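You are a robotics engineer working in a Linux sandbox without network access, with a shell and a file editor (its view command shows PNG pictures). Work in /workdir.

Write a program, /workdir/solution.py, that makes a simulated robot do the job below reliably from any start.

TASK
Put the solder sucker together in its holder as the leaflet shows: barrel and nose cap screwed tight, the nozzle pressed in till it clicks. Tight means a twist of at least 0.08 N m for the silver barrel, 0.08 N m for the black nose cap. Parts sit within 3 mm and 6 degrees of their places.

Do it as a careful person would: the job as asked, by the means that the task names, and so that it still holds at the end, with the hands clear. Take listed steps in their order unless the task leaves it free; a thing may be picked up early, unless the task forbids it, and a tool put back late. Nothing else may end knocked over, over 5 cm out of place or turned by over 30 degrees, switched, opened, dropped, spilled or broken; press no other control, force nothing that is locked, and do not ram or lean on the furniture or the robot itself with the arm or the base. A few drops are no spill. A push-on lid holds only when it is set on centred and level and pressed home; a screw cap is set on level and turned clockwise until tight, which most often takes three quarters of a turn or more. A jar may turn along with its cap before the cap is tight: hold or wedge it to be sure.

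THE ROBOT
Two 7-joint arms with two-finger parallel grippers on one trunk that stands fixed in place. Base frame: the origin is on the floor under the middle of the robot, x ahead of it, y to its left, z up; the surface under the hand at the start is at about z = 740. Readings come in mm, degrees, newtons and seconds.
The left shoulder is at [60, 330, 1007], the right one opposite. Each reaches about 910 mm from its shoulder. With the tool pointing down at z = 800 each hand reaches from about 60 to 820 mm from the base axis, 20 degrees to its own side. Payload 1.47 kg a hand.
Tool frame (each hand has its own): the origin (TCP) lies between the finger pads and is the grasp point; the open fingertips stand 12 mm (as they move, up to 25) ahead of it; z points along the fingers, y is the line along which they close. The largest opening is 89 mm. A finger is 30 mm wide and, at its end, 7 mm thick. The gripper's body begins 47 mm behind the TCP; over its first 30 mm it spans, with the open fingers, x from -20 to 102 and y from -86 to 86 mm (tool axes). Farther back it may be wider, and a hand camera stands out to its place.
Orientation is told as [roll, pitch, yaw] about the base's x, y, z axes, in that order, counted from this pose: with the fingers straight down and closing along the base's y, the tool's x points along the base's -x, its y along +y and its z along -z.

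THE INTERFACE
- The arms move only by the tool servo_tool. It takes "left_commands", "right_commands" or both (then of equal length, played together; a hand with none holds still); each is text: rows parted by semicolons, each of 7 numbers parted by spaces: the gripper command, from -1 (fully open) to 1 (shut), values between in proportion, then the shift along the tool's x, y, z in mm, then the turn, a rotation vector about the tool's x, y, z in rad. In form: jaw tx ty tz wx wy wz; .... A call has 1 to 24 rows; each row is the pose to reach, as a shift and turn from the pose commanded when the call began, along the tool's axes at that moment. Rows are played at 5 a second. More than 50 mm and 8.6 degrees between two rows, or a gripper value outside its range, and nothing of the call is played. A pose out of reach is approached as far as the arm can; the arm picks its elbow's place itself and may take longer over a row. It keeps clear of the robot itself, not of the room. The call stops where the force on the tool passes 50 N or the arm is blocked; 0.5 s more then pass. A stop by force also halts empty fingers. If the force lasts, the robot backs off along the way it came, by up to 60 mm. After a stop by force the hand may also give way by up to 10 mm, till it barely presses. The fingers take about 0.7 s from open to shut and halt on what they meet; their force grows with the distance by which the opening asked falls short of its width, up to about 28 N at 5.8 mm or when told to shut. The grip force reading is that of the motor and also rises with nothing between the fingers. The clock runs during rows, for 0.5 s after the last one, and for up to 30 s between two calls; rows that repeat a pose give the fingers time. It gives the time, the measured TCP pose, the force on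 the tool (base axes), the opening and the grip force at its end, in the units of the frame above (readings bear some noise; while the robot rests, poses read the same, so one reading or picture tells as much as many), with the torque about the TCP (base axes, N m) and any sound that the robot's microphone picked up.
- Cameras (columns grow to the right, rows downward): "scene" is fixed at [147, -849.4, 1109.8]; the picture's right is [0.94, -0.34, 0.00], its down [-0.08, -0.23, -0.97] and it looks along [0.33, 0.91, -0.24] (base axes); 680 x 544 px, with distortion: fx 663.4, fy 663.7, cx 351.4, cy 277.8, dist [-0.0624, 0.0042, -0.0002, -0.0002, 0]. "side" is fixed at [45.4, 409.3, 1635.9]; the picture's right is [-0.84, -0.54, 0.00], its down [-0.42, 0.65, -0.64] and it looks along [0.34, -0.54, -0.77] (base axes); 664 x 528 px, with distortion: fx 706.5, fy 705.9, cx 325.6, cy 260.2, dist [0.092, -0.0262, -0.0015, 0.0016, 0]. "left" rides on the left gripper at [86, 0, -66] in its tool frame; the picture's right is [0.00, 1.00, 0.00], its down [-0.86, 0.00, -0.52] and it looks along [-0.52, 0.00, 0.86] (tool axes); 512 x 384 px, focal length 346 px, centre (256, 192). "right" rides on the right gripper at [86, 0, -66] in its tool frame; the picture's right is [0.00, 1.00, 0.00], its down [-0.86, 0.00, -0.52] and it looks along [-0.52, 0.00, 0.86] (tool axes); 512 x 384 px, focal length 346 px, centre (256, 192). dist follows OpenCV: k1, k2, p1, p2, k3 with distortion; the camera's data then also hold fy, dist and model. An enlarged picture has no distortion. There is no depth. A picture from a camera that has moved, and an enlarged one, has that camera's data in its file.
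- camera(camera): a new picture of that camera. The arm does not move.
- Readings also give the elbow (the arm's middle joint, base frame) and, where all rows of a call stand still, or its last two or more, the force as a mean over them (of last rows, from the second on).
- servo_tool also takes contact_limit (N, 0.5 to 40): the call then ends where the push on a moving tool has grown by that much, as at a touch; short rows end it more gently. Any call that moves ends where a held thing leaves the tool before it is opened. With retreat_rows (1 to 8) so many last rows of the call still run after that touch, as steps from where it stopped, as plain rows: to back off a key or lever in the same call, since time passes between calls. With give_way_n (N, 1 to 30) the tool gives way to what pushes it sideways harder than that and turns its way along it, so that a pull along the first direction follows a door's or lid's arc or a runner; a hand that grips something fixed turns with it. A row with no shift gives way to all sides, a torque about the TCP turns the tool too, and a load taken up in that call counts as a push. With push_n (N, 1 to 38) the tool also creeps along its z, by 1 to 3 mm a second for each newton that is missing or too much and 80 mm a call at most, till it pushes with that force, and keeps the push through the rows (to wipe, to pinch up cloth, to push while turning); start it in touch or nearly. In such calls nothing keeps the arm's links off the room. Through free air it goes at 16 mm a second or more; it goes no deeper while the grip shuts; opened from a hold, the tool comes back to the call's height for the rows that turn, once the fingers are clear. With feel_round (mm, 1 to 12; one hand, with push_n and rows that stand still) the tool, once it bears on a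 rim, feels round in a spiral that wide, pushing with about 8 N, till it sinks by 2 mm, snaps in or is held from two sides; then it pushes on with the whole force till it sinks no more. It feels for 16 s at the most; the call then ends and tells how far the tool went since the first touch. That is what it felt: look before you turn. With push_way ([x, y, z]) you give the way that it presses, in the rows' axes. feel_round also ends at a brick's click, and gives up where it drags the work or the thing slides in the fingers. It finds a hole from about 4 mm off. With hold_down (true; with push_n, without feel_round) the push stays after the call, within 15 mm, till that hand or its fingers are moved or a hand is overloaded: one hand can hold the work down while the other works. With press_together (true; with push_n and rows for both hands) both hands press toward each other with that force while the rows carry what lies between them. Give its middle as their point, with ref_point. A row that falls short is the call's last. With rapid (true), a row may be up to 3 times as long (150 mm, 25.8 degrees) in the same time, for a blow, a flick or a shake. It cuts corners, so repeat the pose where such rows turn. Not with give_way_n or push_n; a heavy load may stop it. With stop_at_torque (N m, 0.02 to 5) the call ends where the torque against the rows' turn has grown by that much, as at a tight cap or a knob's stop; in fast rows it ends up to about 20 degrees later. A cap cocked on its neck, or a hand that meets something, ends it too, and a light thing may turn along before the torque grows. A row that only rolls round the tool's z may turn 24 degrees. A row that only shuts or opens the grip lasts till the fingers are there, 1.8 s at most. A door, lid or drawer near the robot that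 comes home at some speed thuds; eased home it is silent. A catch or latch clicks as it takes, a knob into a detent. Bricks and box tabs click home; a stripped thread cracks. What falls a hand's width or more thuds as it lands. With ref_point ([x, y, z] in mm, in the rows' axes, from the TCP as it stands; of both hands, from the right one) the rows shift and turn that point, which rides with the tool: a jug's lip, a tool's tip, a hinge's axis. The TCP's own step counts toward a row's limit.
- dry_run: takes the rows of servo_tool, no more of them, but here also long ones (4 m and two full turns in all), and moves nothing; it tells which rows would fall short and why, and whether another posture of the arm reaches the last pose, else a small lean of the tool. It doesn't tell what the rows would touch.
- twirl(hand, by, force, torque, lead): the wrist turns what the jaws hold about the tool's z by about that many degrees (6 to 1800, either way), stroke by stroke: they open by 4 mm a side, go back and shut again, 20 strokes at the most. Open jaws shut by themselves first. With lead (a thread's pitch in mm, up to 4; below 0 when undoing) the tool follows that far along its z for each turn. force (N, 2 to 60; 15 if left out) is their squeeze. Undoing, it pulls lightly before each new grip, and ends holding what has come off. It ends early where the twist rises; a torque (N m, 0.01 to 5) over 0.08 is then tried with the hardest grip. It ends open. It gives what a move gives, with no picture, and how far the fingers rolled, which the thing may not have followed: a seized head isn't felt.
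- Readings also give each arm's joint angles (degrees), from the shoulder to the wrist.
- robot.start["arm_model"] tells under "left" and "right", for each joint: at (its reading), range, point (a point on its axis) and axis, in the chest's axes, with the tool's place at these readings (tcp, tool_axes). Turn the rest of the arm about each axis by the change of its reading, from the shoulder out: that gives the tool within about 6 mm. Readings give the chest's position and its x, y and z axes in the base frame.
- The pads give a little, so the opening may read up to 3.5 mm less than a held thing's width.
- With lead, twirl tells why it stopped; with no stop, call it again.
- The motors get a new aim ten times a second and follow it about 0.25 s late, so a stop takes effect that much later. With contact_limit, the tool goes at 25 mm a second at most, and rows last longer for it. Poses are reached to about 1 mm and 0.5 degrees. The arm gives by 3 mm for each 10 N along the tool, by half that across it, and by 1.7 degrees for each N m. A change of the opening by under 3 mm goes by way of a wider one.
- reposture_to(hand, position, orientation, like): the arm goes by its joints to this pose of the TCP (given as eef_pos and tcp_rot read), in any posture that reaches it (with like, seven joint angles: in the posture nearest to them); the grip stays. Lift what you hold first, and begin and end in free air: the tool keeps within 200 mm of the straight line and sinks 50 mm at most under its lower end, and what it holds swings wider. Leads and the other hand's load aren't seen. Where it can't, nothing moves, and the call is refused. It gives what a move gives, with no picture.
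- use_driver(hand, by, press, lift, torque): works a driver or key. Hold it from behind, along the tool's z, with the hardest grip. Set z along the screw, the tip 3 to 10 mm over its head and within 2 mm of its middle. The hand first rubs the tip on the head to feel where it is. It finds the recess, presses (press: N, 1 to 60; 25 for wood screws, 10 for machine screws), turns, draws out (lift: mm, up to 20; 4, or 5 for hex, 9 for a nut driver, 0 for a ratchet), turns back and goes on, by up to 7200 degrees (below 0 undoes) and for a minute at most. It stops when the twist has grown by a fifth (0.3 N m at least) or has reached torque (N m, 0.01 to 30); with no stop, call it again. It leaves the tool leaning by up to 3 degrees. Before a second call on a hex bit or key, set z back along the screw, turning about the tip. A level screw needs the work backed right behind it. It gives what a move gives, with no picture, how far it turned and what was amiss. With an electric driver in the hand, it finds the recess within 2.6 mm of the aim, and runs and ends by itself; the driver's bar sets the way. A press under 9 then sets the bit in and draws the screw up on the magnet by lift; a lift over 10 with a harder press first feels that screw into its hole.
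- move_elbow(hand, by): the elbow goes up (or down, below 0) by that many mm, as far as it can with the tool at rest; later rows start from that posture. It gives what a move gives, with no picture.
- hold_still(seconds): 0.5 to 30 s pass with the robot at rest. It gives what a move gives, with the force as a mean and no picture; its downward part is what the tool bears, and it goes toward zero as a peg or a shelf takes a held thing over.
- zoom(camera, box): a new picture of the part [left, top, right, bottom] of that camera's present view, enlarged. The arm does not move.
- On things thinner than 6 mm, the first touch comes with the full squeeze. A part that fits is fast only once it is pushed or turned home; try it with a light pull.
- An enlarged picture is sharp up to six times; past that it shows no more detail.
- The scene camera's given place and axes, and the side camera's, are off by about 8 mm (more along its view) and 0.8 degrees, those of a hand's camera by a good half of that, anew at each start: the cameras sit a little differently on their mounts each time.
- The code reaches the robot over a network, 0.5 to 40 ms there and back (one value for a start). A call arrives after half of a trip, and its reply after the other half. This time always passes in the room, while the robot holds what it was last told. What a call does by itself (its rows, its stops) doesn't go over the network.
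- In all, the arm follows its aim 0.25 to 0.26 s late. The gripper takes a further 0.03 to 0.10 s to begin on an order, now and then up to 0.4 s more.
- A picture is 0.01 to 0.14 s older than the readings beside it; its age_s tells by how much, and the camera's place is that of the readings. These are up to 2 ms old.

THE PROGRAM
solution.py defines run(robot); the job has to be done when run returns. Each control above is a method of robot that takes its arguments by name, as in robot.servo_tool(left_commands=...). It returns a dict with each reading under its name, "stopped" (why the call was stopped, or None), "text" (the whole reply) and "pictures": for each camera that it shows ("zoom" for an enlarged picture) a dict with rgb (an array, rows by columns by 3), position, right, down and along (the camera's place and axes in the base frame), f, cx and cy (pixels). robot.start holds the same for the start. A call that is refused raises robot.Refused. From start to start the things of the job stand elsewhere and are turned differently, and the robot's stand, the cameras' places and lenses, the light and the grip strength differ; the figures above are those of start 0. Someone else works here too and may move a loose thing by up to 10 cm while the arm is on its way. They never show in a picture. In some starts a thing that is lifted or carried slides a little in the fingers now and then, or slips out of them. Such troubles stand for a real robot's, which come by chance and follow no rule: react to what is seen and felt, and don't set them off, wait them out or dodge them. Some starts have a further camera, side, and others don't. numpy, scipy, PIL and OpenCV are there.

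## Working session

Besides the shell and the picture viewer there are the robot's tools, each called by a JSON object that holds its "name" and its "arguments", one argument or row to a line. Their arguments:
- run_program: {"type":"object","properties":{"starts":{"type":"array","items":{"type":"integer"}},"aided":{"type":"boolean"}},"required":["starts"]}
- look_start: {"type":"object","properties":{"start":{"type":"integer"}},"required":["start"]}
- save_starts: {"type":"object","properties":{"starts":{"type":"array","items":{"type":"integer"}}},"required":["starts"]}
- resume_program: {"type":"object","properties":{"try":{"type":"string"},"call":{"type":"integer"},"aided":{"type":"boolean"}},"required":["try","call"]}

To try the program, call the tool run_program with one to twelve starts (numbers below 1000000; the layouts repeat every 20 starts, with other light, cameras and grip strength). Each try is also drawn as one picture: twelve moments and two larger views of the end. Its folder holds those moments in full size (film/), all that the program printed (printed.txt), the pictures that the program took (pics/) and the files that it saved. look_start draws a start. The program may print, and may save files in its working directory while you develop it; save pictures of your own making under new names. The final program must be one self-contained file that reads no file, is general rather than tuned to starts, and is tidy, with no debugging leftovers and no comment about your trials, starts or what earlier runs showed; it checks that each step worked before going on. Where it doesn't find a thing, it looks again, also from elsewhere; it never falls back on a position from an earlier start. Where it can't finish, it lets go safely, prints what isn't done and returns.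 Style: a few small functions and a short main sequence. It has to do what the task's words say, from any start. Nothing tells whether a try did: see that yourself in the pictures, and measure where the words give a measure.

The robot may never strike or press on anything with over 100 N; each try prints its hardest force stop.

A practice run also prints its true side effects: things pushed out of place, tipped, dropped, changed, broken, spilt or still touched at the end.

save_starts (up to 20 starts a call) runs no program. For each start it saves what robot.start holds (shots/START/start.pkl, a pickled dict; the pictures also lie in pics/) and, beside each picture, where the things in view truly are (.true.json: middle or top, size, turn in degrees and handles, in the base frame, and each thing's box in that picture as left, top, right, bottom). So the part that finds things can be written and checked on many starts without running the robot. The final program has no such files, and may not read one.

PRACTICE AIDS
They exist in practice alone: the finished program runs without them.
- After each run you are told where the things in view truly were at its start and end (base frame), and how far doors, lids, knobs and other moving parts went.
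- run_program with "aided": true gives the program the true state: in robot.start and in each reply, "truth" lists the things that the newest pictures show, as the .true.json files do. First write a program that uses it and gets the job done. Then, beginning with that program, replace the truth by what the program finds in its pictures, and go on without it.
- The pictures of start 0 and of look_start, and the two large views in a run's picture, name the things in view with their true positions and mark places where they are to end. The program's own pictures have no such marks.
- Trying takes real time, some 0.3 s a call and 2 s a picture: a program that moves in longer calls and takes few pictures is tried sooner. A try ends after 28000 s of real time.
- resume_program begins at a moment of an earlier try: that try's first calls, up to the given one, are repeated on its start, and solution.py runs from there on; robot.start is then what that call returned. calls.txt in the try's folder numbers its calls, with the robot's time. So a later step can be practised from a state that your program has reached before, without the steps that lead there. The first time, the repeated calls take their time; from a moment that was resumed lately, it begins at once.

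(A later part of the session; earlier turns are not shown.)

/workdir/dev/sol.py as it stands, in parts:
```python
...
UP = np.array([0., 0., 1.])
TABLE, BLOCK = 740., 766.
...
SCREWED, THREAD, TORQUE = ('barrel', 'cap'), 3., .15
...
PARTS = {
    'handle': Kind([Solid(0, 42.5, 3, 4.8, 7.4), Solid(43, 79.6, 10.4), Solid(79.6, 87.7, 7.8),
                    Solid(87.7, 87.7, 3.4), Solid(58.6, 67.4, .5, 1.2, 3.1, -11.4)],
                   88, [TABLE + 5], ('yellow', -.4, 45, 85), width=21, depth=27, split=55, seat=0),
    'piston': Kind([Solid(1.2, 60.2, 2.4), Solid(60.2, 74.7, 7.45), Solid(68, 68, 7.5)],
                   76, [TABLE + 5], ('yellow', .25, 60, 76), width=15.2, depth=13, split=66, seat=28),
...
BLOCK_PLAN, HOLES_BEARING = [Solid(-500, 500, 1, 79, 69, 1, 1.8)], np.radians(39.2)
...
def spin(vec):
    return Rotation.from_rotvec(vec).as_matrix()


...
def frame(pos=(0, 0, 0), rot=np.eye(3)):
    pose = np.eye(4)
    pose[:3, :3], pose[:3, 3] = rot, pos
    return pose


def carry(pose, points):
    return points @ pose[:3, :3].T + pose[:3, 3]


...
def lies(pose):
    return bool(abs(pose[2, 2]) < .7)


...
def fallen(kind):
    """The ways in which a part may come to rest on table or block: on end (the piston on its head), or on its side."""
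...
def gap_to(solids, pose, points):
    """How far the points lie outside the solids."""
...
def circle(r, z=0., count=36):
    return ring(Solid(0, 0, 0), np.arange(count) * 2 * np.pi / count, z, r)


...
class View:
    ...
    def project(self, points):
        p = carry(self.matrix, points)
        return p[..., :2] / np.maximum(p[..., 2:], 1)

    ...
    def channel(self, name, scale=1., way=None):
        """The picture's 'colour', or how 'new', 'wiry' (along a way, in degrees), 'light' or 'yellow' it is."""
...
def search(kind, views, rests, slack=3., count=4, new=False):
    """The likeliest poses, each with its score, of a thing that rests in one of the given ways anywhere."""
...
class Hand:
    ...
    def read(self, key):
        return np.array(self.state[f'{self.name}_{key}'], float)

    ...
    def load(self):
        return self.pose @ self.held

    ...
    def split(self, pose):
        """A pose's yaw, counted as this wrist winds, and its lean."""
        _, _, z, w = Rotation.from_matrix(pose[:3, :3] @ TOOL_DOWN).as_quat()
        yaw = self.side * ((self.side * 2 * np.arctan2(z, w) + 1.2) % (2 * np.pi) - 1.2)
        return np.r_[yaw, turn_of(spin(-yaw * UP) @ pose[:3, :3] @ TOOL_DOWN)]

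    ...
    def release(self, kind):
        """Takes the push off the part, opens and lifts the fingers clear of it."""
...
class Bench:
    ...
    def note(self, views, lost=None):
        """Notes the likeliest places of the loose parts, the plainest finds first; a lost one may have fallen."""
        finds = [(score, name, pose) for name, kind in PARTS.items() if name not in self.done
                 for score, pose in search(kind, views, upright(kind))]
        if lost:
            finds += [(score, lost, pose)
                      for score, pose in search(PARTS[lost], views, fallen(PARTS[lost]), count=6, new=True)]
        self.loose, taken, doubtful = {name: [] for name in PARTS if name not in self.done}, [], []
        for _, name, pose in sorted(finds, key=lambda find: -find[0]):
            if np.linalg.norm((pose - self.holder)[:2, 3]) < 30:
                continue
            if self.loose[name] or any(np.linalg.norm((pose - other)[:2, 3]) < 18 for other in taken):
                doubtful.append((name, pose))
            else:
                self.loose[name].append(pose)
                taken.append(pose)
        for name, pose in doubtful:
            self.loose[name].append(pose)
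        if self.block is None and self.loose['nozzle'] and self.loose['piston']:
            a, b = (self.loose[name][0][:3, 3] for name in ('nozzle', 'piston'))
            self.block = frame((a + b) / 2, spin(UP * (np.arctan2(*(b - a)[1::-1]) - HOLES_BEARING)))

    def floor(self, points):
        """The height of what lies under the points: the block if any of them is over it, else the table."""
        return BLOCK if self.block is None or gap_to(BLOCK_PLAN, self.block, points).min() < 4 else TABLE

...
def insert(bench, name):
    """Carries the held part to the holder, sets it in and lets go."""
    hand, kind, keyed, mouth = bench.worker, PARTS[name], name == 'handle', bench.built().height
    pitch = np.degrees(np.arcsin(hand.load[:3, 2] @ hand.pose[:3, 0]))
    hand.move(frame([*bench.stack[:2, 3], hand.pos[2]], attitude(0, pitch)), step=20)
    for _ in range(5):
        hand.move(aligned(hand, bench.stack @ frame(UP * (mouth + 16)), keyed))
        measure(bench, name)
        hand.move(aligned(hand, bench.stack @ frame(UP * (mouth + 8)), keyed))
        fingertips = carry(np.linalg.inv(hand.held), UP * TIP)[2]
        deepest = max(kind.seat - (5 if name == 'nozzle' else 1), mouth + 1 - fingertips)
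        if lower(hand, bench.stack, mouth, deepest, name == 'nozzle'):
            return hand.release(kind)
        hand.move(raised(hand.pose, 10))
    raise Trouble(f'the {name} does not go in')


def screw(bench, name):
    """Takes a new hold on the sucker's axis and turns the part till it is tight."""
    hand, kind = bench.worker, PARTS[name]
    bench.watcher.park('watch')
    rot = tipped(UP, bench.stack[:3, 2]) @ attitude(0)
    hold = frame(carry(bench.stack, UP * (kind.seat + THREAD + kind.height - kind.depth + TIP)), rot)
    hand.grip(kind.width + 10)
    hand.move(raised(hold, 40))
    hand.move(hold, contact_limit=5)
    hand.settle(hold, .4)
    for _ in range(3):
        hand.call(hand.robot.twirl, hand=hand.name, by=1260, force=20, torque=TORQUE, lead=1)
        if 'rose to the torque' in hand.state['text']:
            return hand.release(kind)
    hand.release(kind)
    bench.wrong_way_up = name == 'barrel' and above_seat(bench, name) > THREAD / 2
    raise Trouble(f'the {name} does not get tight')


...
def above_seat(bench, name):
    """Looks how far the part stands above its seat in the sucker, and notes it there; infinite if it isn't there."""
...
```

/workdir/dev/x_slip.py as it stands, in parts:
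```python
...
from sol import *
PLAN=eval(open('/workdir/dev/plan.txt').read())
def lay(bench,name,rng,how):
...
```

```bash
cd /workdir; grep -nE "twirl|>>|SABOT|fit barrel|loose|REFUSED" runs/033_start11/o.txt | cut -c1-260; echo; n=$(grep -n "out of reach" runs/033_start11/c.txt | head -1 | cut -d: -f1); grep -n "reach" runs/033_start11/c.txt | cut -c1-400 | head -20
```

```text
17:  loose {'handle': [402, -84, 745], 'piston': [356, -8, 745], 'barrel': [546, -230, 740], 'spring': [490, 21, 740], 'filter': [268, -46, 766], 'cap': [288, -86, 766], 'nozzle': [305, -147, 760]}
25:  fit barrel 0.48 foot [ 546.42 -229.34  739.75] axis [0. 0.] yaw 0.0 | moved [-0.08  0.16 -0.25] top [-0.08  0.16 -0.25] pics [22, 23]
26:  SABOTAGE barrel lay
27:>> A try at the barrel failed: sabotage
35:  loose {'barrel': [542, -130, 750], 'spring': [488, 20, 740], 'filter': [268, -46, 766], 'cap': [288, -86, 766], 'nozzle': [305, -147, 760]}
36:  fit barrel 0.08 foot [ 433.19 -200.56  828.12] axis [0.71 0.63] yaw -0.1 | moved [-2.13 -0.41  0.16] top [-1.19  0.32  0.15] pics [24, 25]
37:  fit barrel 0.47 foot [ 575.51 -197.59  749.27] axis [-24.5   51.78] yaw -64.0 | moved [-0.23 -0.16 -0.6 ] top [ 0.96  1.72 -0.63] pics [26, 27, 28]
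38:  fit barrel 0.53 foot [ 438.24 -200.99  867.05] axis [-1.01 -0.03] yaw 0.1 | moved [ 1.11 -0.68 -0.22] top [ 0.18 -0.75 -0.22] pics [29, 30, 31]
40:#388 t693.3 twirl left n1 {'by': 1260, 'force': 20, 'torque': 0.15, 'lead': 1} -> [435.8, -199.9, 905.7] [0.6, -0.3, -20.9] F[-0.4, 0.0, -1.0] T[0.01, 0.03, 0.0] gap 28.6 0.1 fingers rolled: 1100.0 strokes: 7
41:#389 t759.6 twirl left n1 {'by': 1260, 'force': 20, 'torque': 0.15, 'lead': 1} -> [434.9, -199.1, 906.0] [0.0, -0.7, -51.4] F[-0.3, 0.6, -0.3] T[0.02, 0.01, 0.04] gap 28.6 0.1 fingers rolled: 1110.0 strokes: 7
42:#390 t827.0 twirl left n1 {'by': 1260, 'force': 20, 'torque': 0.15, 'lead': 1} -> [433.9, -197.4, 906.3] [-0.1, -0.2, -51.7] F[-0.1, 0.5, 0.2] T[-0.01, 0.0, 0.01] gap 28.6 0.1 fingers rolled: 1080.0 strokes: 7
43:  fit barrel 0.43 foot [ 435.2  -199.12  827.79] axis [-0.   -0.28] yaw 0.8 | moved [ 0.35  1.17 -6.17] top [ 0.05  1.21 -6.17] pics [35, 36]
44:>> A try at the barrel failed: the barrel does not get tight
52:  loose {'barrel': [437, -232, 766], 'spring': [488, 20, 740], 'filter': [268, -46, 766], 'cap': [288, -86, 766], 'nozzle': [305, -147, 760]}
53:  fit barrel 0.46 foot [ 435.76 -199.25  827.66] axis [-0.03 -0.23] yaw 1.9 | moved [ 0.91  1.03 -6.29] top [ 0.59  1.13 -6.29] pics [37, 38]
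54:#455 t995.6 twirl right n1 {'by': 1260, 'force': 20, 'torque': 0.15, 'lead': 1} -> [434.5, -201.1, 905.9] [0.7, -0.7, 49.3] F[-0.7, 0.1, 0.0] T[0.03, 0.01, -0.01] gap 28.8 0.0 fingers rolled: 1210.0 strokes: 7
55:#456 t1063.4 twirl right n1 {'by': 1260, 'force': 20, 'torque': 0.15, 'lead': 1} -> [435.4, -200.2, 906.5] [0.0, -1.0, 58.9] F[0.2, -0.6, 0.0] T[-0.02, 0.02, 0.02] gap 28.8 0.1 fingers rolled: 1070.0 strokes: 7
56:#457 t1131.2 twirl right n1 {'by': 1260, 'force': 20, 'torque': 0.15, 'lead': 1} -> [435.5, -202.1, 908.1] [-0.5, -0.8, 58.5] F[0.3, 0.3, -0.2] T[-0.02, 0.02, 0.02] gap 28.8 0.0 fingers rolled: 1080.0 strokes: 7
60:>> A try at the barrel failed: the right hand did not get to [ 435. -201.  963.]: out of reach
69:  loose {'barrel': [422, -234, 766], 'spring': [488, 20, 740], 'filter': [268, -46, 766], 'cap': [288, -87, 766], 'nozzle': [305, -147, 760]}
70:  fit barrel 0.44 foot [ 435.57 -199.92  827.76] axis [-0.06 -0.3 ] yaw 2.6 | moved [ 0.71  0.37 -6.19] top [ 0.34  0.38 -6.19] pics [39, 40]
71:#518 t1289.0 twirl right n1 {'by': 1260, 'force': 20, 'torque': 0.15, 'lead': 1} -> [436.3, -201.1, 906.2] [0.0, -0.2, 49.5] F[-0.1, -0.2, -0.3] T[-0.02, -0.01, 0.01] gap 28.9 0.0 fingers rolled: 1210.0 strokes: 7
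72:#519 t1356.9 twirl right n1 {'by': 1260, 'force': 20, 'torque': 0.15, 'lead': 1} -> [436.2, -200.5, 906.5] [0.1, 0.5, 58.5] F[-1.5, 0.3, 0.6] T[0.01, 0.0, 0.01] gap 28.9 0.1 fingers rolled: 1070.0 strokes: 7
73:#520 t1424.1 twirl right n1 {'by': 1260, 'force': 20, 'torque': 0.15, 'lead': 1} -> [437.3, -199.9, 907.5] [0.7, 0.3, 58.1] F[-1.0, -0.6, 0.3] T[-0.01, 0.01, 0.01] gap 28.9 0.1 fingers rolled: 1080.0 strokes: 7
77:>> A try at the barrel failed: the right hand did not get to [ 435. -201.  963.]: out of reach
87:  loose {'barrel': [380, -30, 750], 'spring': [488, 21, 740], 'filter': [299, -36, 766], 'cap': [288, -86, 766], 'nozzle': [428, -90, 760]}
88:  fit barrel 0.47 foot [ 435.55 -199.49  827.86] axis [-0.09 -0.28] yaw 1.9 | moved [ 0.67  0.83 -0.09] top [ 0.26  0.87 -0.09] pics [41, 42]
89:#578 t1584.2 twirl right n1 {'by': 1260, 'force': 20, 'torque': 0.15, 'lead': 1} -> [434.8, -200.8, 906.8] [0.5, -0.8, 49.5] F[0.2, -0.5, 0.5] T[0.0, -0.01, 0.01] gap 28.9 0.2 fingers rolled: 1210.0 strokes: 7
90:#579 t1652.3 twirl right n1 {'by': 1260, 'force': 20, 'torque': 0.15, 'lead': 1} -> [435.8, -200.3, 908.7] [0.0, -1.1, 58.4] F[0.7, 0.0, 0.6] T[-0.03, 0.01, -0.01] gap 28.9 0.1 fingers rolled: 1070.0 strokes: 7
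91:#580 t1721.8 twirl right n1 {'by': 1260, 'force': 20, 'torque': 0.15, 'lead': 1} -> [435.7, -202.3, 911.2] [0.4, -1.2, 57.6] F[0.1, 0.4, 0.9] T[-0.03, -0.01, -0.04] gap 28.9 0.0 fingers rolled: 1080.0 strokes: 7
95:>> A try at the barrel failed: the right hand did not get to [ 435. -201.  963.]: out of reach
104:  loose {'barrel': [437, -232, 766], 'spring': [488, 18, 740], 'filter': [269, -46, 766], 'cap': [288, -87, 766], 'nozzle': [306, -146, 760]}
105:  fit barrel 0.48 foot [ 435.75 -200.21  827.58] axis [ 0.01 -0.26] yaw 2.8 | moved [ 0.88  0.07 -6.37] top [ 0.61  0.14 -6.37] pics [43, 44]
106:#641 t1879.6 twirl right n1 {'by': 1260, 'force': 20, 'torque': 0.15, 'lead': 1} -> [435.2, -201.4, 907.0] [-0.2, -1.3, 49.9] F[0.4, 0.0, 0.4] T[0.02, 0.0, -0.01] gap 28.7 0.0 fingers rolled: 1210.0 strokes: 7
107:#642 t1945.5 twirl right n1 {'by': 1260, 'force': 20, 'torque': 0.15, 'lead': 1} -> [436.1, -203.8, 908.2] [0.2, -1.2, 59.8] F[-0.1, -0.1, -0.2] T[-0.02, 0.02, 0.01] gap 28.7 0.0 fingers rolled: 1070.0 strokes: 7
108:#643 t2013.9 twirl right n1 {'by': 1260, 'force': 20, 'torque': 0.15, 'lead': 1} -> [435.8, -203.8, 911.1] [0.6, -1.1, 49.0] F[0.1, -0.2, -0.2] T[0.01, 0.06, 0.01] gap 28.7 0.0 fingers rolled: 1090.0 strokes: 7
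112:>> A try at the barrel failed: the right hand did not get to [ 435. -201.  963.]: out of reach
113:>> Not put in: barrel, spring, filter, cap, nozzle; the barrel could not be put in
```

```bash
cd /workdir; grep -nE "twirl|>>|SABOT|fit barrel|fit filter|loose|REFUSED|search barrel" runs/033_start18/o.txt | cut -c1-260
```

```text
9:  search barrel [(0.28, 564, -110, 740), (0.22, 506, -84, 766), (0.2, 508, -81, 740), (0.19, 449, -45, 740)]
15:  loose {'handle': [506, -84, 745], 'piston': [485, 4, 745], 'barrel': [564, -110, 740], 'spring': [278, -129, 740], 'filter': [372, -64, 766], 'cap': [434, -102, 766], 'nozzle': [395, -110, 760]}
23:  fit barrel 0.50 foot [ 564.49 -109.75  739.86] axis [0. 0.] yaw 0.0 | moved [-0.01 -0.25 -0.14] top [-0.01 -0.25 -0.14] pics [22, 23]
24:  SABOTAGE barrel lay
25:>> A try at the barrel failed: sabotage
27:  search barrel [(0.24, 436, -204, 766), (0.23, 432, 244, 766), (0.22, 432, 213, 766), (0.22, 432, 260, 740)]
32:  search barrel [(0.25, 436, -204, 766), (0.25, 527, -104, 750, 102), (0.23, 520, -98, 776, 102), (0.2, 503, -41, 776, 102), (0.2, 511, -44, 750, 102), (0.2, 436, -204, 740)]
34:  loose {'barrel': [527, -104, 750], 'spring': [278, -129, 740], 'filter': [372, -64, 766], 'cap': [434, -102, 766], 'nozzle': [392, -111, 760]}
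35:  fit barrel 0.09 foot [ 432.22 -200.03  832.69] axis [1.55 0.73] yaw -0.1 | moved [-2.03 -0.47  4.57] top [-0.09  0.26  4.54] pics [24, 25]
36:  fit barrel 0.33 foot [509.61 -30.94 744.93] axis [ 12.21 -55.98] yaw 102.2 | moved [-4.57  1.97 -0.32] top [-4.07  1.78 -0.32] pics [26, 27, 28]
37:  fit barrel 0.22 foot [505.66 -18.97 776.7 ] axis [ 12.11 -56.  ] yaw -77.8 | moved [ 1.2  -2.76 -5.42] top [ 0.93 -2.81 -5.42] pics [29, 30, 31]
38:  fit barrel 0.07 foot [438.99 239.52 766.15] axis [0. 0.] yaw 0.0 | moved [ 6.49 -4.98  0.15] top [ 6.49 -4.98  0.15] pics [32, 33]
39:  fit barrel 0.04 foot [438.7  214.49 766.02] axis [0. 0.] yaw 0.0 | moved [6.2  1.49 0.02] top [6.2  1.49 0.02] pics [34, 35]
41:  fit barrel 0.04 foot [425.68 260.62 739.89] axis [0. 0.] yaw 0.0 | moved [-6.82  1.12 -0.11] top [-6.82  1.12 -0.11] pics [36, 37]
42:  fit barrel 0.29 foot [509.15 -39.07 783.49] axis [-10.75  54.45] yaw 101.7 | moved [7.99 6.06 0.83] top [-10.64   7.31  -1.53] pics [38, 39, 40]
43:  fit barrel 0.26 foot [511.69 -38.   744.06] axis [-12.55  55.02] yaw -77.5 | moved [-5.44  2.07  5.85] top [7.53 1.19 4.72] pics [41, 42, 43]
44:>> A try at the barrel failed: the barrel was not found
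46:  search barrel [(0.24, 436, -201, 766), (0.19, 449, -45, 740), (0.19, 436, -202, 740), (0.16, 436, -230, 740)]
51:  search barrel [(0.25, 436, -201, 766), (0.25, 527, -104, 750, 102), (0.24, 521, -103, 776, 102), (0.21, 503, -40, 776, 102), (0.2, 436, -204, 740), (0.19, 514, -71, 776, 102)]
53:  loose {'barrel': [527, -104, 750], 'spring': [278, -129, 740], 'filter': [372, -64, 766], 'cap': [434, -102, 766], 'nozzle': [395, -110, 760]}
54:  fit barrel 0.08 foot [ 432.68 -200.07  830.31] axis [1.49 0.15] yaw -1.5 | moved [-1.57 -0.48 -3.81] top [ 0.31 -0.51 -3.83] pics [44, 45]
55:  fit barrel 0.32 foot [509.66 -31.1  744.59] axis [ 12.22 -55.97] yaw 102.2 | moved [-4.91  1.95 -0.16] top [-4.14  1.75 -0.16] pics [46, 47, 48]
56:  fit barrel 0.31 foot [508.3  -31.87 777.48] axis [ 12.46 -55.15] yaw -77.6 | moved [ 1.98 -2.11  3.04] top [-10.15  -2.84   2.05] pics [49, 50, 51]
57:  fit barrel 0.30 foot [509.31 -39.01 783.93] axis [-10.76  54.38] yaw 101.7 | moved [ 8.43  5.91 -0.61] top [-10.55   7.15  -3.07] pics [52, 53, 54]
58:  fit barrel 0.25 foot [500.38   3.64 779.37] axis [ 12.14 -55.99] yaw 102.2 | moved [ 3.87 -2.54 -0.97] top [ 5.1  -2.63 -0.98] pics [55, 56, 57]
59:  fit barrel 0.05 foot [450.38 -52.26 740.04] axis [0. 0.] yaw 0.0 | moved [ 1.38 -7.26  0.04] top [ 1.38 -7.26  0.04] pics [58, 59]
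60:>> A try at the barrel failed: the barrel was not found
61:  search barrel [(0.24, 436, -202, 766), (0.2, 436, -202, 740), (0.16, 438, -39, 766), (0.16, 378, -86, 740)]
66:  search barrel [(0.24, 436, -202, 766), (0.23, 520, -103, 776, 102), (0.21, 529, -98, 750, 102), (0.19, 436, -201, 740), (0.18, 515, -85, 776, 102), (0.18, 407, 60, 750, 112)]
68:  loose {'barrel': [520, -103, 776], 'spring': [278, -129, 740], 'filter': [372, -64, 766], 'cap': [434, -102, 766], 'nozzle': [395, -110, 760]}
69:  fit barrel 0.10 foot [ 430.46 -200.09  837.55] axis [2.4 0.5] yaw -1.5 | moved [-3.79 -0.55  3.43] top [-0.73 -0.11  3.36] pics [60, 61]
70:  fit barrel 0.29 foot [508.27 -32.79 781.64] axis [ 12.51 -55.23] yaw -77.5 | moved [ 6.14 -3.35  4.25] top [-5.27 -4.13  3.38] pics [62, 63, 64]
71:  fit barrel 0.31 foot [509.46 -30.66 745.01] axis [ 12.08 -55.99] yaw -77.8 | moved [-4.49  4.78  4.92] top [-6.15  4.76  4.91] pics [65, 66, 67]
72:  fit barrel 0.22 foot [505.23 -17.96 776.16] axis [ 12.12 -56.  ] yaw 102.2 | moved [ 0.66 -4.11  7.65] top [ 0.89 -4.18  7.65] pics [68, 69, 70]
73:  fit barrel 0.39 foot [379.91 127.95 749.15] axis [ 22.59 -52.65] yaw 112.6 | moved [-0.35  0.14  1.4 ] top [ 0.43 -1.61  1.37] pics [71, 72, 73]
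74:  fit barrel 0.52 foot [ 434.58 -199.88  866.26] axis [-0.49  0.51] yaw 0.2 | moved [ 0.34  0.44 -0.51] top [-0.31  0.76 -0.51] pics [74, 75, 76]
76:#610 t1183.3 twirl left n1 {'by': 1260, 'force': 20, 'torque': 0.15, 'lead': 1} -> [434.6, -200.1, 903.4] [0.5, -0.5, -21.1] F[-0.4, -0.9, -0.5] T[0.01, -0.02, 0.01] gap 28.8 0.1 hardest press of base, trunk or arm so far: 31 N fingers rolled: 1100.0 stroke
77:#611 t1201.5 twirl left n1 {'by': 1260, 'force': 20, 'torque': 0.15, 'lead': 1} -> [434.9, -200.4, 903.3] [-0.5, 0.5, 152.0] F[-0.4, 0.1, 0.2] T[-0.01, 0.0, -0.02] gap 29.4 0.0 hardest press of base, trunk or arm so far: 31 N fingers rolled: 2.0 strokes: 2 
78:  fit barrel 0.49 foot [ 435.2  -199.88  827.67] axis [-0.01 -0.2 ] yaw 1.3 | moved [ 0.03  0.54 -6.45] top [ 0.58  1.37 -6.46] pics [80, 81]
83:  fit filter 0.47 foot [372.56 -64.52 765.91] axis [0. 0.] yaw 0.0 | moved [ 0.06 -0.02 -0.09] top [ 0.06 -0.02 -0.09] pics [91, 92]
84:>> A try at the filter failed: the fingers closed to 0.2 mm on the filter
90:  loose {'filter': [414, -46, 766], 'cap': [434, -102, 766], 'nozzle': [392, -111, 760]}
92:  fit filter 0.48 foot [414.73 -46.46 765.72] axis [0. 0.] yaw 0.0 | moved [ 0.23  0.04 -0.28] top [ 0.23  0.04 -0.28] pics [94, 95]
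93:  SABOTAGE filter lay
94:>> A try at the filter failed: sabotage
100:  loose {'filter': [377, 154, 740], 'cap': [434, -102, 766], 'nozzle': [392, -111, 760]}
102:  fit filter 0.54 foot [377.32 154.25 739.23] axis [0. 0.] yaw 0.0 | moved [ 0.32 -0.25 -0.77] top [ 0.32 -0.25 -0.77] pics [97, 98]
103:  fit filter 0.31 foot [ 435.76 -200.75  920.4 ] axis [-0.05 -0.06] yaw 0.1 | moved [ 0.19 -0.95  0.97] top [ 0.2  -0.94  0.97] pics [99, 100, 101]
109:#893 t1714.8 twirl right n1 {'by': 1260, 'force': 20, 'torque': 0.15, 'lead': 1} -> [435.6, -199.1, 925.7] [-1.1, 0.6, -139.5] F[1.7, -0.5, -0.3] T[-0.01, 0.01, -0.01] gap 38.1 0.1 hardest press of base, trunk or arm so far: 31 N fingers rolled: 1091.0 str
```

```bash
cd /workdir; grep -nE "^#(45[3-9]|46[0-9]) " runs/033_start11/c.txt | cut -c1-330; echo; grep -n -m1 -B7 -A1 "hardest press" runs/033_start18/c.txt | cut -c1-300; echo; grep -l "hardest press" runs/0[23]*/c.txt
```

```text
326:#453 t932.7 servo_tool right n3 {} -> [434.9, -201.3, 906.1] [0.6, 0.3, -0.1] F[-0.5, -0.4, -0.5] T[-0.04, 0.02, -0.01] gap 28.8 0.1  [-79.5, 40.5, 106.3, 134.7, -42.3, 65.8, -128.0]
327:#454 t933.8 servo_tool right n3 {} -> [435.0, -201.3, 906.2] [0.6, 0.3, -0.1] F[0.3, -0.2, 0.9] T[0.01, 0.01, 0.02] gap 28.8 0.1  [-79.5, 40.5, 106.3, 134.7, -42.3, 65.8, -128.0]
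328:#455 t995.6 twirl right n1 {'by': 1260, 'force': 20, 'torque': 0.15, 'lead': 1} -> [434.5, -201.1, 905.9] [0.7, -0.7, 49.3] F[-0.7, 0.1, 0.0] T[0.03, 0.01, -0.01] gap 28.8 0.0 fingers rolled: 1210.0 strokes: 7 [-99.6, 19.2, 120.5, 137.5, -19.3, 53.8, 164.6]
329:#456 t1063.4 twirl right n1 {'by': 1260, 'force': 20, 'torque': 0.15, 'lead': 1} -> [435.4, -200.2, 906.5] [0.0, -1.0, 58.9] F[0.2, -0.6, 0.0] T[-0.02, 0.02, 0.02] gap 28.8 0.1 fingers rolled: 1070.0 strokes: 7 [-99.0, 19.8, 120.3, 137.6, -20.6, 53.6, 156.3]
330:#457 t1131.2 twirl right n1 {'by': 1260, 'force': 20, 'torque': 0.15, 'lead': 1} -> [435.5, -202.1, 908.1] [-0.5, -0.8, 58.5] F[0.3, 0.3, -0.2] T[-0.02, 0.02, 0.02] gap 28.8 0.0 fingers rolled: 1080.0 strokes: 7 [-100.4, 19.6, 121.6, 137.7, -20.7, 53.8, 156.6]
331:#458 t1132.3 servo_tool right n3 {} -> [435.5, -202.1, 908.1] [-0.5, -0.8, 58.5] F[0.7, -1.6, -0.1] T[-0.01, 0.03, -0.02] gap 28.8 0.0  [-100.4, 19.6, 121.6, 137.7, -20.7, 53.8, 156.5]
332:#459 t1133.7 servo_tool right n4 {} -> [435.5, -202.1, 908.1] [-0.5, -0.8, 58.5] F[0.2, 0.3, 0.1] T[0.01, 0.03, -0.05] gap 31.3 0.0  [-100.4, 19.6, 121.6, 137.7, -20.7, 53.8, 156.6]
333:#460 t1135.4 servo_tool right n6 {} -> [434.9, -201.7, 953.3] [-0.5, -0.8, 58.5] F[0.7, 0.1, -1.2] T[0.01, 0.04, 0.0] gap 31.3 0.1  [-101.9, 24.4, 126.1, 133.1, -22.0, 62.7, 158.4]
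334:#461 t1137.1 servo_tool right n11 {} -> [436.4, -202.3, 958.0] [0.4, -0.2, 24.0] F[0.6, -0.4, -0.9] T[0.03, 0.0, -0.02] gap 31.3 0.0  [-156.0, 13.3, 174.9, 132.5, -0.9, 60.6, 175.4]
335:#462 t1137.8 servo_tool right n6 {} -> [436.6, -203.6, 958.2] [0.4, -0.2, 23.6] F[-0.1, -0.1, 0.0] T[-0.02, 0.03, 0.0] gap 31.3 0.2  [-155.9, 13.3, 174.6, 132.5, -1.0, 60.6, 175.8]
336:#463 t1138.5 servo_tool right n6 {} -> [437.5, -204.3, 959.3] [0.7, -0.6, 23.1] F[0.0, -0.2, 0.3] T[0.01, -0.03, 0.01] gap 31.3 0.0  [-156.0, 13.6, 174.4, 132.6, -0.7, 60.4, 175.8]
337:#464 t1140.0 servo_tool right n5 {} -> [437.9, -205.5, 1059.8] [0.9, -0.4, 23.3] F[-0.2, 0.5, -1.0] T[0.0, 0.01, 0.02] gap 31.3 0.0  [-156.2, 16.1, 174.8, 118.3, -0.5, 77.4, 175.5]
338:#465 t1140.7 servo_tool right n12 {} -> [438.3, -206.6, 1059.4] [0.9, -0.4, 23.3] F[0.0, -0.4, -0.9] T[0.01, 0.0, -0.01] gap 31.3 0.0  [-156.3, 16.1, 174.6, 118.3, -0.5, 77.5, 175.3]
339:#466 t1142.4 servo_tool right n4 {} -> [438.3, -206.6, 1059.4] [0.9, -0.4, 22.9] F[0.0, -1.4, 0.2] T[0.01, 0.0, -0.03] gap 88.7 0.0  [-156.2, 16.1, 174.6, 118.3, -0.6, 77.5, 175.7]
340:#467 t1148.6 reposture_to right n1 {'position': [430, -360, 1100], 'orientation': [0, 0, -45]} -> [429.7, -360.0, 1099.8] [0.3, -0.1, -45.3] F[-1.0, -0.6, -0.8] T[-0.01, -0.01, -0.03] gap 88.7 0.1  [-107.4, 43.2, 129.5, 113.4, -32.1, 96.1, -107.6]
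341:#468 t1150.1 servo_tool left n5 {} -> [428.8, 359.8, 1100.7] [0.0, -29.9, -90.0] F[0.3, -0.4, 0.0] T[-0.02, 0.02, -0.01] gap 88.3 0.1  [21.6, -19.9, -36.5, 114.5, 17.4, 88.7, 76.0]
342:#469 t1154.7 reposture_to left n1 {'position': [430, 360, 1100], 'orientation': [0, 0, 45]} -> [429.1, 359.8, 1100.3] [-0.1, 0.1, 45.0] F[0.2, -0.5, 0.0] T[0.0, -0.02, -0.03] gap 88.3 0.1  [-107.4, 43.0, 129.4, 113.2, -31.9, 96.2, -108.0]

157-#218 t339.2 servo_tool right n4 {} -> [564.0, -110.1, 815.3] [0.3, -0.1, -0.1] F[0.4, -0.3, 0.2] T[-0.04, -0.01, 0.01] gap 18.9 7.2  [-29.0, 47.1, 63.2, 105.6, -48.9, 59.7, -125.5]
158-#219 t340.8 servo_tool right n4 {} -> [564.0, -110.1, 815.3] [0.3, -0.1, -0.1] F[0.0, -1.0, -0.1] T[0.0, 0.02, 0.01] gap 18.9 23.9  [-29.0, 47.1, 63.2, 105.6, -48.9, 59.7, -125.5]
159-#220 t342.5 servo_tool right n6 {} -> [564.4, -110.5, 842.5] [0.3, -0.1, -0.1] F[-0.4, -0.3, -0.9] T[0.02, 0.01, 0.02] gap 18.9 24.1  [-30.3, 44.9, 65.7, 104.7, -46.2, 62.2, -127.0]
160-#221 t344.0 servo_tool right n5 {} -> [565.2, -110.3, 952.4] [0.3, 0.1, -0.1] F[0.1, -0.2, 0.6] T[0.02, -0.01, 0.01] gap 18.9 23.6  [-33.7, 38.3, 74.4, 96.7, -37.9, 75.0, -131.7]
161-#222 t347.2 servo_tool right n13 {} -> [387.0, 113.9, 999.7] [0.0, 0.0, -70.6] F[0.7, 0.4, -0.5] T[0.01, 0.01, 0.02] gap 18.9 23.7  [3.8, 26.2, 62.2, 92.1, -23.7, 76.2, -40.1]
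162-#223 t350.2 servo_tool right n12 {} -> [387.5, 114.3, 998.8] [0.4, 65.8, -70.1] F[0.4, 0.2, 0.5] T[0.02, -0.01, 0.02] gap 18.9 23.6  [-40.7, 60.9, 91.2, 127.7, 2.2, 25.3, -77.1]
163-#224 t352.1 servo_tool right n7 {} -> [401.1, 75.6, 821.6] [1.7, 66.2, -69.0] F[-0.2, 0.0, -0.4] T[-0.01, -0.01, 0.0] gap 18.9 23.1 the right forearm leant on something, up to 29 N [-39.0, 76.0, 71.1, 129.3, -6.2, 19.2, -93.8]
164:#225 t353.7 servo_tool right n4 {} -> [401.3, 75.4, 822.4] [1.8, 66.5, -68.8] F[-1.0, 0.1, 0.2] T[0.03, -0.03, 0.03] gap 33.4 0.1 the right forearm leant on something, up to 31 N hardest press of base, trunk or arm so far: 31 N [-39.1, 76.3, 71.2, 129.1, -6.2, 19.6, -93.9]
165-#226 t355.0 servo_tool right n4 {} -> [401.3, 75.4, 822.3] [1.8, 66.5, -68.8] F[0.2, -0.2, -0.5] T[0.03, 0.0, -0.02] gap 33.4 0.2 the right forearm leant on something, up to 30 N hardest press of base, trunk or arm so far: 31 N [-39.1, 76.3, 71.2, 129.1, -6.2, 19.6, -93.9]

runs/033_start18/c.txt
```

```bash
cd /workdir; python - <<'E'
s=open('dev/sol.py').read()
old="""        yaw = self.side * ((self.side * 2 * np.arctan2(z, w) + 1.2) % (2 * np.pi) - 1.2)
"""
new="""        least = -.35 if self.read('joint angles')[6] > 90 else -1.2
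        yaw = self.side * ((self.side * 2 * np.arctan2(z, w) - least) % (2 * np.pi) + least)
"""
assert old in s; s=s.replace(old,new)
old="""    hand.release(kind)
    bench.wrong_way_up = name == 'barrel' and above_seat(bench, name) > THREAD / 2
"""
new="""    bench.wrong_way_up = name == 'barrel'
    hand.release(kind)
"""
assert old in s; s=s.replace(old,new)
open('dev/sol.py','w').write(s)
E
cat dev/t19.py; ls runs/024*/ | head -30; grep -h "fit barrel" runs/033_start{11,4}/o.txt | awk '{print $3,$5,$6,$7,$8}' | head -20
```

```text
import sys,pickle,glob; sys.path.insert(0,'/workdir/dev')
import numpy as np, sol
from sol import *
for f in ('runs/030_start131/ov3.pkl','runs/027_start2/ov2.pkl'):
    views,holder,done=pickle.load(open(f,'rb'))
    print(f,[(round(float(s),2),*p[:3,3].round().astype(int).tolist(),round(p[2,2])) for s,p in search(PARTS['piston'],views,fallen(PARTS['piston']),count=6,new=True)])
# seat checks: does the second hypothesis ever win wrongly?
for f in sorted(glob.glob('runs/030_*/fits.pkl')):
    out=[]
    for F in pickle.load(open(f,'rb')):
        if tuple(F['spread'])==(.7,.7,2,1,1,2):
            k=PARTS[F['name']]; s,p=refine(k,raised(F['pose'],6),F['views'],F['spread'],F['blockers'],F['pivot'])
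            for v in F['views']: v.fields.clear()
            out.append(f"{F['name'][:2]} {F['score']:.2f}@{(F['result']-F['pose'])[2,3]:.1f}/{s:.2f}@{(p-F['pose'])[2,3]:.1f}")
    print(f[14:17],' '.join(out))
runs/024_start0/:
c.txt
calls.txt
d
drop.pkl
film.png
fits.pkl
o.txt
ov1.pkl
printed.txt
solution.py

runs/024_start13/:
c.txt
calls.txt
d
drop.pkl
film.png
fits.pkl
o.txt
ov1.pkl
printed.txt
solution.py

runs/024_start2/:
c.txt
calls.txt
d
drop.pkl
film.png
0.48 [ 546.42 -229.34 739.75]
0.08 [ 433.19 -200.56 828.12]
0.47 [ 575.51 -197.59 749.27]
0.53 [ 438.24 -200.99 867.05]
0.43 [ 435.2 -199.12 827.79]
0.46 [ 435.76 -199.25 827.66]
0.44 [ 435.57 -199.92 827.76]
0.47 [ 435.55 -199.49 827.86]
0.48 [ 435.75 -200.21 827.58]
0.51 [313.33 8.24 740.04] axis
0.13 [481.09 -50.59 832.74] axis
0.55 [315.05 7.36 740. ]
0.47 [484.03 -50.42 867.38] axis
0.47 [485.6 -50.23 828.05] axis
0.45 [485.66 -50.07 827.9 ]
0.47 [484.26 -50.1 828.14] axis
0.44 [484.25 -50.04 828.08] axis
0.47 [485.21 -50.36 828.22] axis
0.45 [485.23 -50.38 828.06] axis
0.47 [484.28 -50.95 828.24] axis
```

```bash
cd /workdir; cat > dev/t20.py <<'E'
import sys,pickle,glob; sys.path.insert(0,'/workdir/dev')
import numpy as np, sol
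from sol import *
def block_of(f):
    L=[eval(l.split('loose',1)[1]) for l in open(f) if l.startswith('  loose {')][0]
    a,b=np.array(L['nozzle'],float),np.array(L['piston'],float)
    return frame((a+b)/2,spin(UP*(np.arctan2(*(b-a)[1::-1])-HOLES_BEARING)))
blk=block_of('runs/033_start18/o.txt')
for k in (2,3,4):
    views,holder,done=pickle.load(open(f'runs/033_start18/ov{k}.pkl','rb'))
    K=PARTS['barrel']
    out=[]
    for s,p in search(K,views,fallen(K),count=14,new=True):
        m=carry(p,UP*K.height/2); out.append(f"{s:.2f}{m.round().astype(int).tolist()}g{gap_to(BLOCK_PLAN,blk,m[None])[0]:.0f}{'L' if lies(p) else 'U'}")
    print(k,' '.join(out))
    if k==2:
        ims=[]
        for v in views:
            u=v.project(np.array([394.,93,749])).astype(int); im=v.rgb.copy(); n=np.clip(v.channel('new')*80,0,255).astype(np.uint8)
            im=np.vstack([im,np.dstack([n]*3)]); cv2.circle(im,tuple(u.tolist()),120,(255,0,0),3); ims.append(cv2.resize(im,None,fx=.26,fy=.26,interpolation=cv2.INTER_AREA))
        cv2.imwrite('dev/v.jpg',np.hstack(ims)[...,::-1])
E
python dev/t20.py
```

```text
2 0.25[436, -204, 804]g78U 0.25[520, -68, 750]g-1L 0.23[512, -62, 776]g-1L 0.20[496, -4, 776]g-1L 0.20[503, -8, 750]g-1L 0.20[436, -204, 778]g78U 0.19[516, -80, 776]g-1L 0.19[506, -35, 776]g-1L 0.16[396, 94, 750]g82L 0.16[436, -210, 776]g84L 0.15[506, -33, 750]g-1L 0.14[524, -87, 750]g-1L 0.14[436, -230, 778]g103U 0.14[516, -48, 750]g-1L
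3 0.25[436, -201, 804]g75U 0.25[520, -68, 750]g-1L 0.24[514, -66, 776]g-1L 0.21[496, -3, 776]g-1L 0.20[436, -204, 778]g78U 0.19[506, -35, 776]g-1L 0.19[503, -6, 750]g-1L 0.17[394, 93, 750]g81L 0.16[518, -84, 776]g-1L 0.16[396, 87, 776]g74L 0.16[516, -48, 750]g-1L 0.15[506, -33, 750]g-1L 0.14[436, -210, 776]g84L 0.14[524, -86, 750]g-1L
4 0.24[436, -202, 804]g77U 0.23[512, -66, 776]g-1L 0.21[521, -62, 750]g-1L 0.19[436, -201, 778]g75U 0.18[508, -48, 776]g-1L 0.18[394, 94, 750]g82L 0.18[496, -3, 776]g-1L 0.17[395, 84, 776]g72L 0.16[502, -4, 750]g-1L 0.16[522, -80, 750]g-1L 0.15[694, -24, 776]g173L 0.15[516, -84, 776]g-1L 0.14[713, -9, 750]g195L 0.14[406, 60, 776]g46L
```

View /workdir/dev/v.jpg

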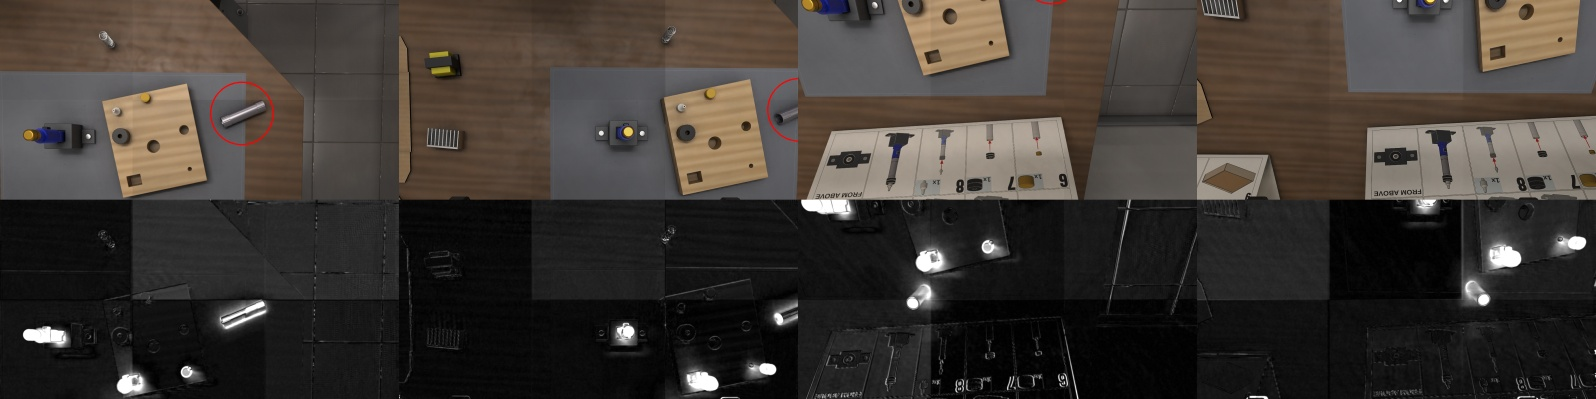

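```bash
cd /workdir; python - <<'E'
s=open('dev/sol.py').read()
old="""                      for score, pose in search(PARTS[lost], views, fallen(PARTS[lost]), count=6, new=True)]
"""
new="""                      for score, pose in search(PARTS[lost], views, fallen(PARTS[lost]), count=12, new=True)]
"""
assert old in s; s=s.replace(old,new)
old="""            if np.linalg.norm((pose - self.holder)[:2, 3]) < 30:
                continue
"""
new="""            middle = carry(pose, UP * PARTS[name].height / 2)
            unsupported = lies(pose) and (self.floor(middle[None]) == BLOCK) != (middle[2] > BLOCK)
            if unsupported or np.linalg.norm((pose - self.holder)[:2, 3]) < 30:
                continue
"""
assert old in s; s=s.replace(old,new)
open('dev/sol.py','w').write(s)
open('dev/plan.txt','w').write("{11:dict(barrel='lay'),4:dict(barrel='flip'),13:dict(barrel='drop',cap='drop',nozzle='drop'),18:dict(barrel='lay',spring='drop'),1:dict(handle='drop',spring='drop',filter='drop'),6:dict(piston='drop',filter='drop',nozzle='drop')}")
E
diff dev/sol_v7.py dev/sol.py; cp dev/x_slip.py solution.py
```

```text
445c445,446
<         yaw = self.side * ((self.side * 2 * np.arctan2(z, w) + 1.2) % (2 * np.pi) - 1.2)
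---
>         least = -.35 if self.read('joint angles')[6] > 90 else -1.2
>         yaw = self.side * ((self.side * 2 * np.arctan2(z, w) - least) % (2 * np.pi) + least)
594c595
<         self.worker = self.right
---
>         self.worker, self.wrong_way_up = self.right, False
636c637
<                       for score, pose in search(PARTS[lost], views, fallen(PARTS[lost]), count=6, new=True)]
---
>                       for score, pose in search(PARTS[lost], views, fallen(PARTS[lost]), count=12, new=True)]
639c640,642
<             if np.linalg.norm((pose - self.holder)[:2, 3]) < 30:
---
>             middle = carry(pose, UP * PARTS[name].height / 2)
>             unsupported = lies(pose) and (self.floor(middle[None]) == BLOCK) != (middle[2] > BLOCK)
>             if unsupported or np.linalg.norm((pose - self.holder)[:2, 3]) < 30:
830c833
<     hand.taken_from = pose
---
>     hand.taken_from, bench.wrong_way_up = pose, False
918a922
>     bench.wrong_way_up = name == 'barrel'
950a955,956
>     if bench.wrong_way_up:
>         pose = flipped(kind, pose)
```

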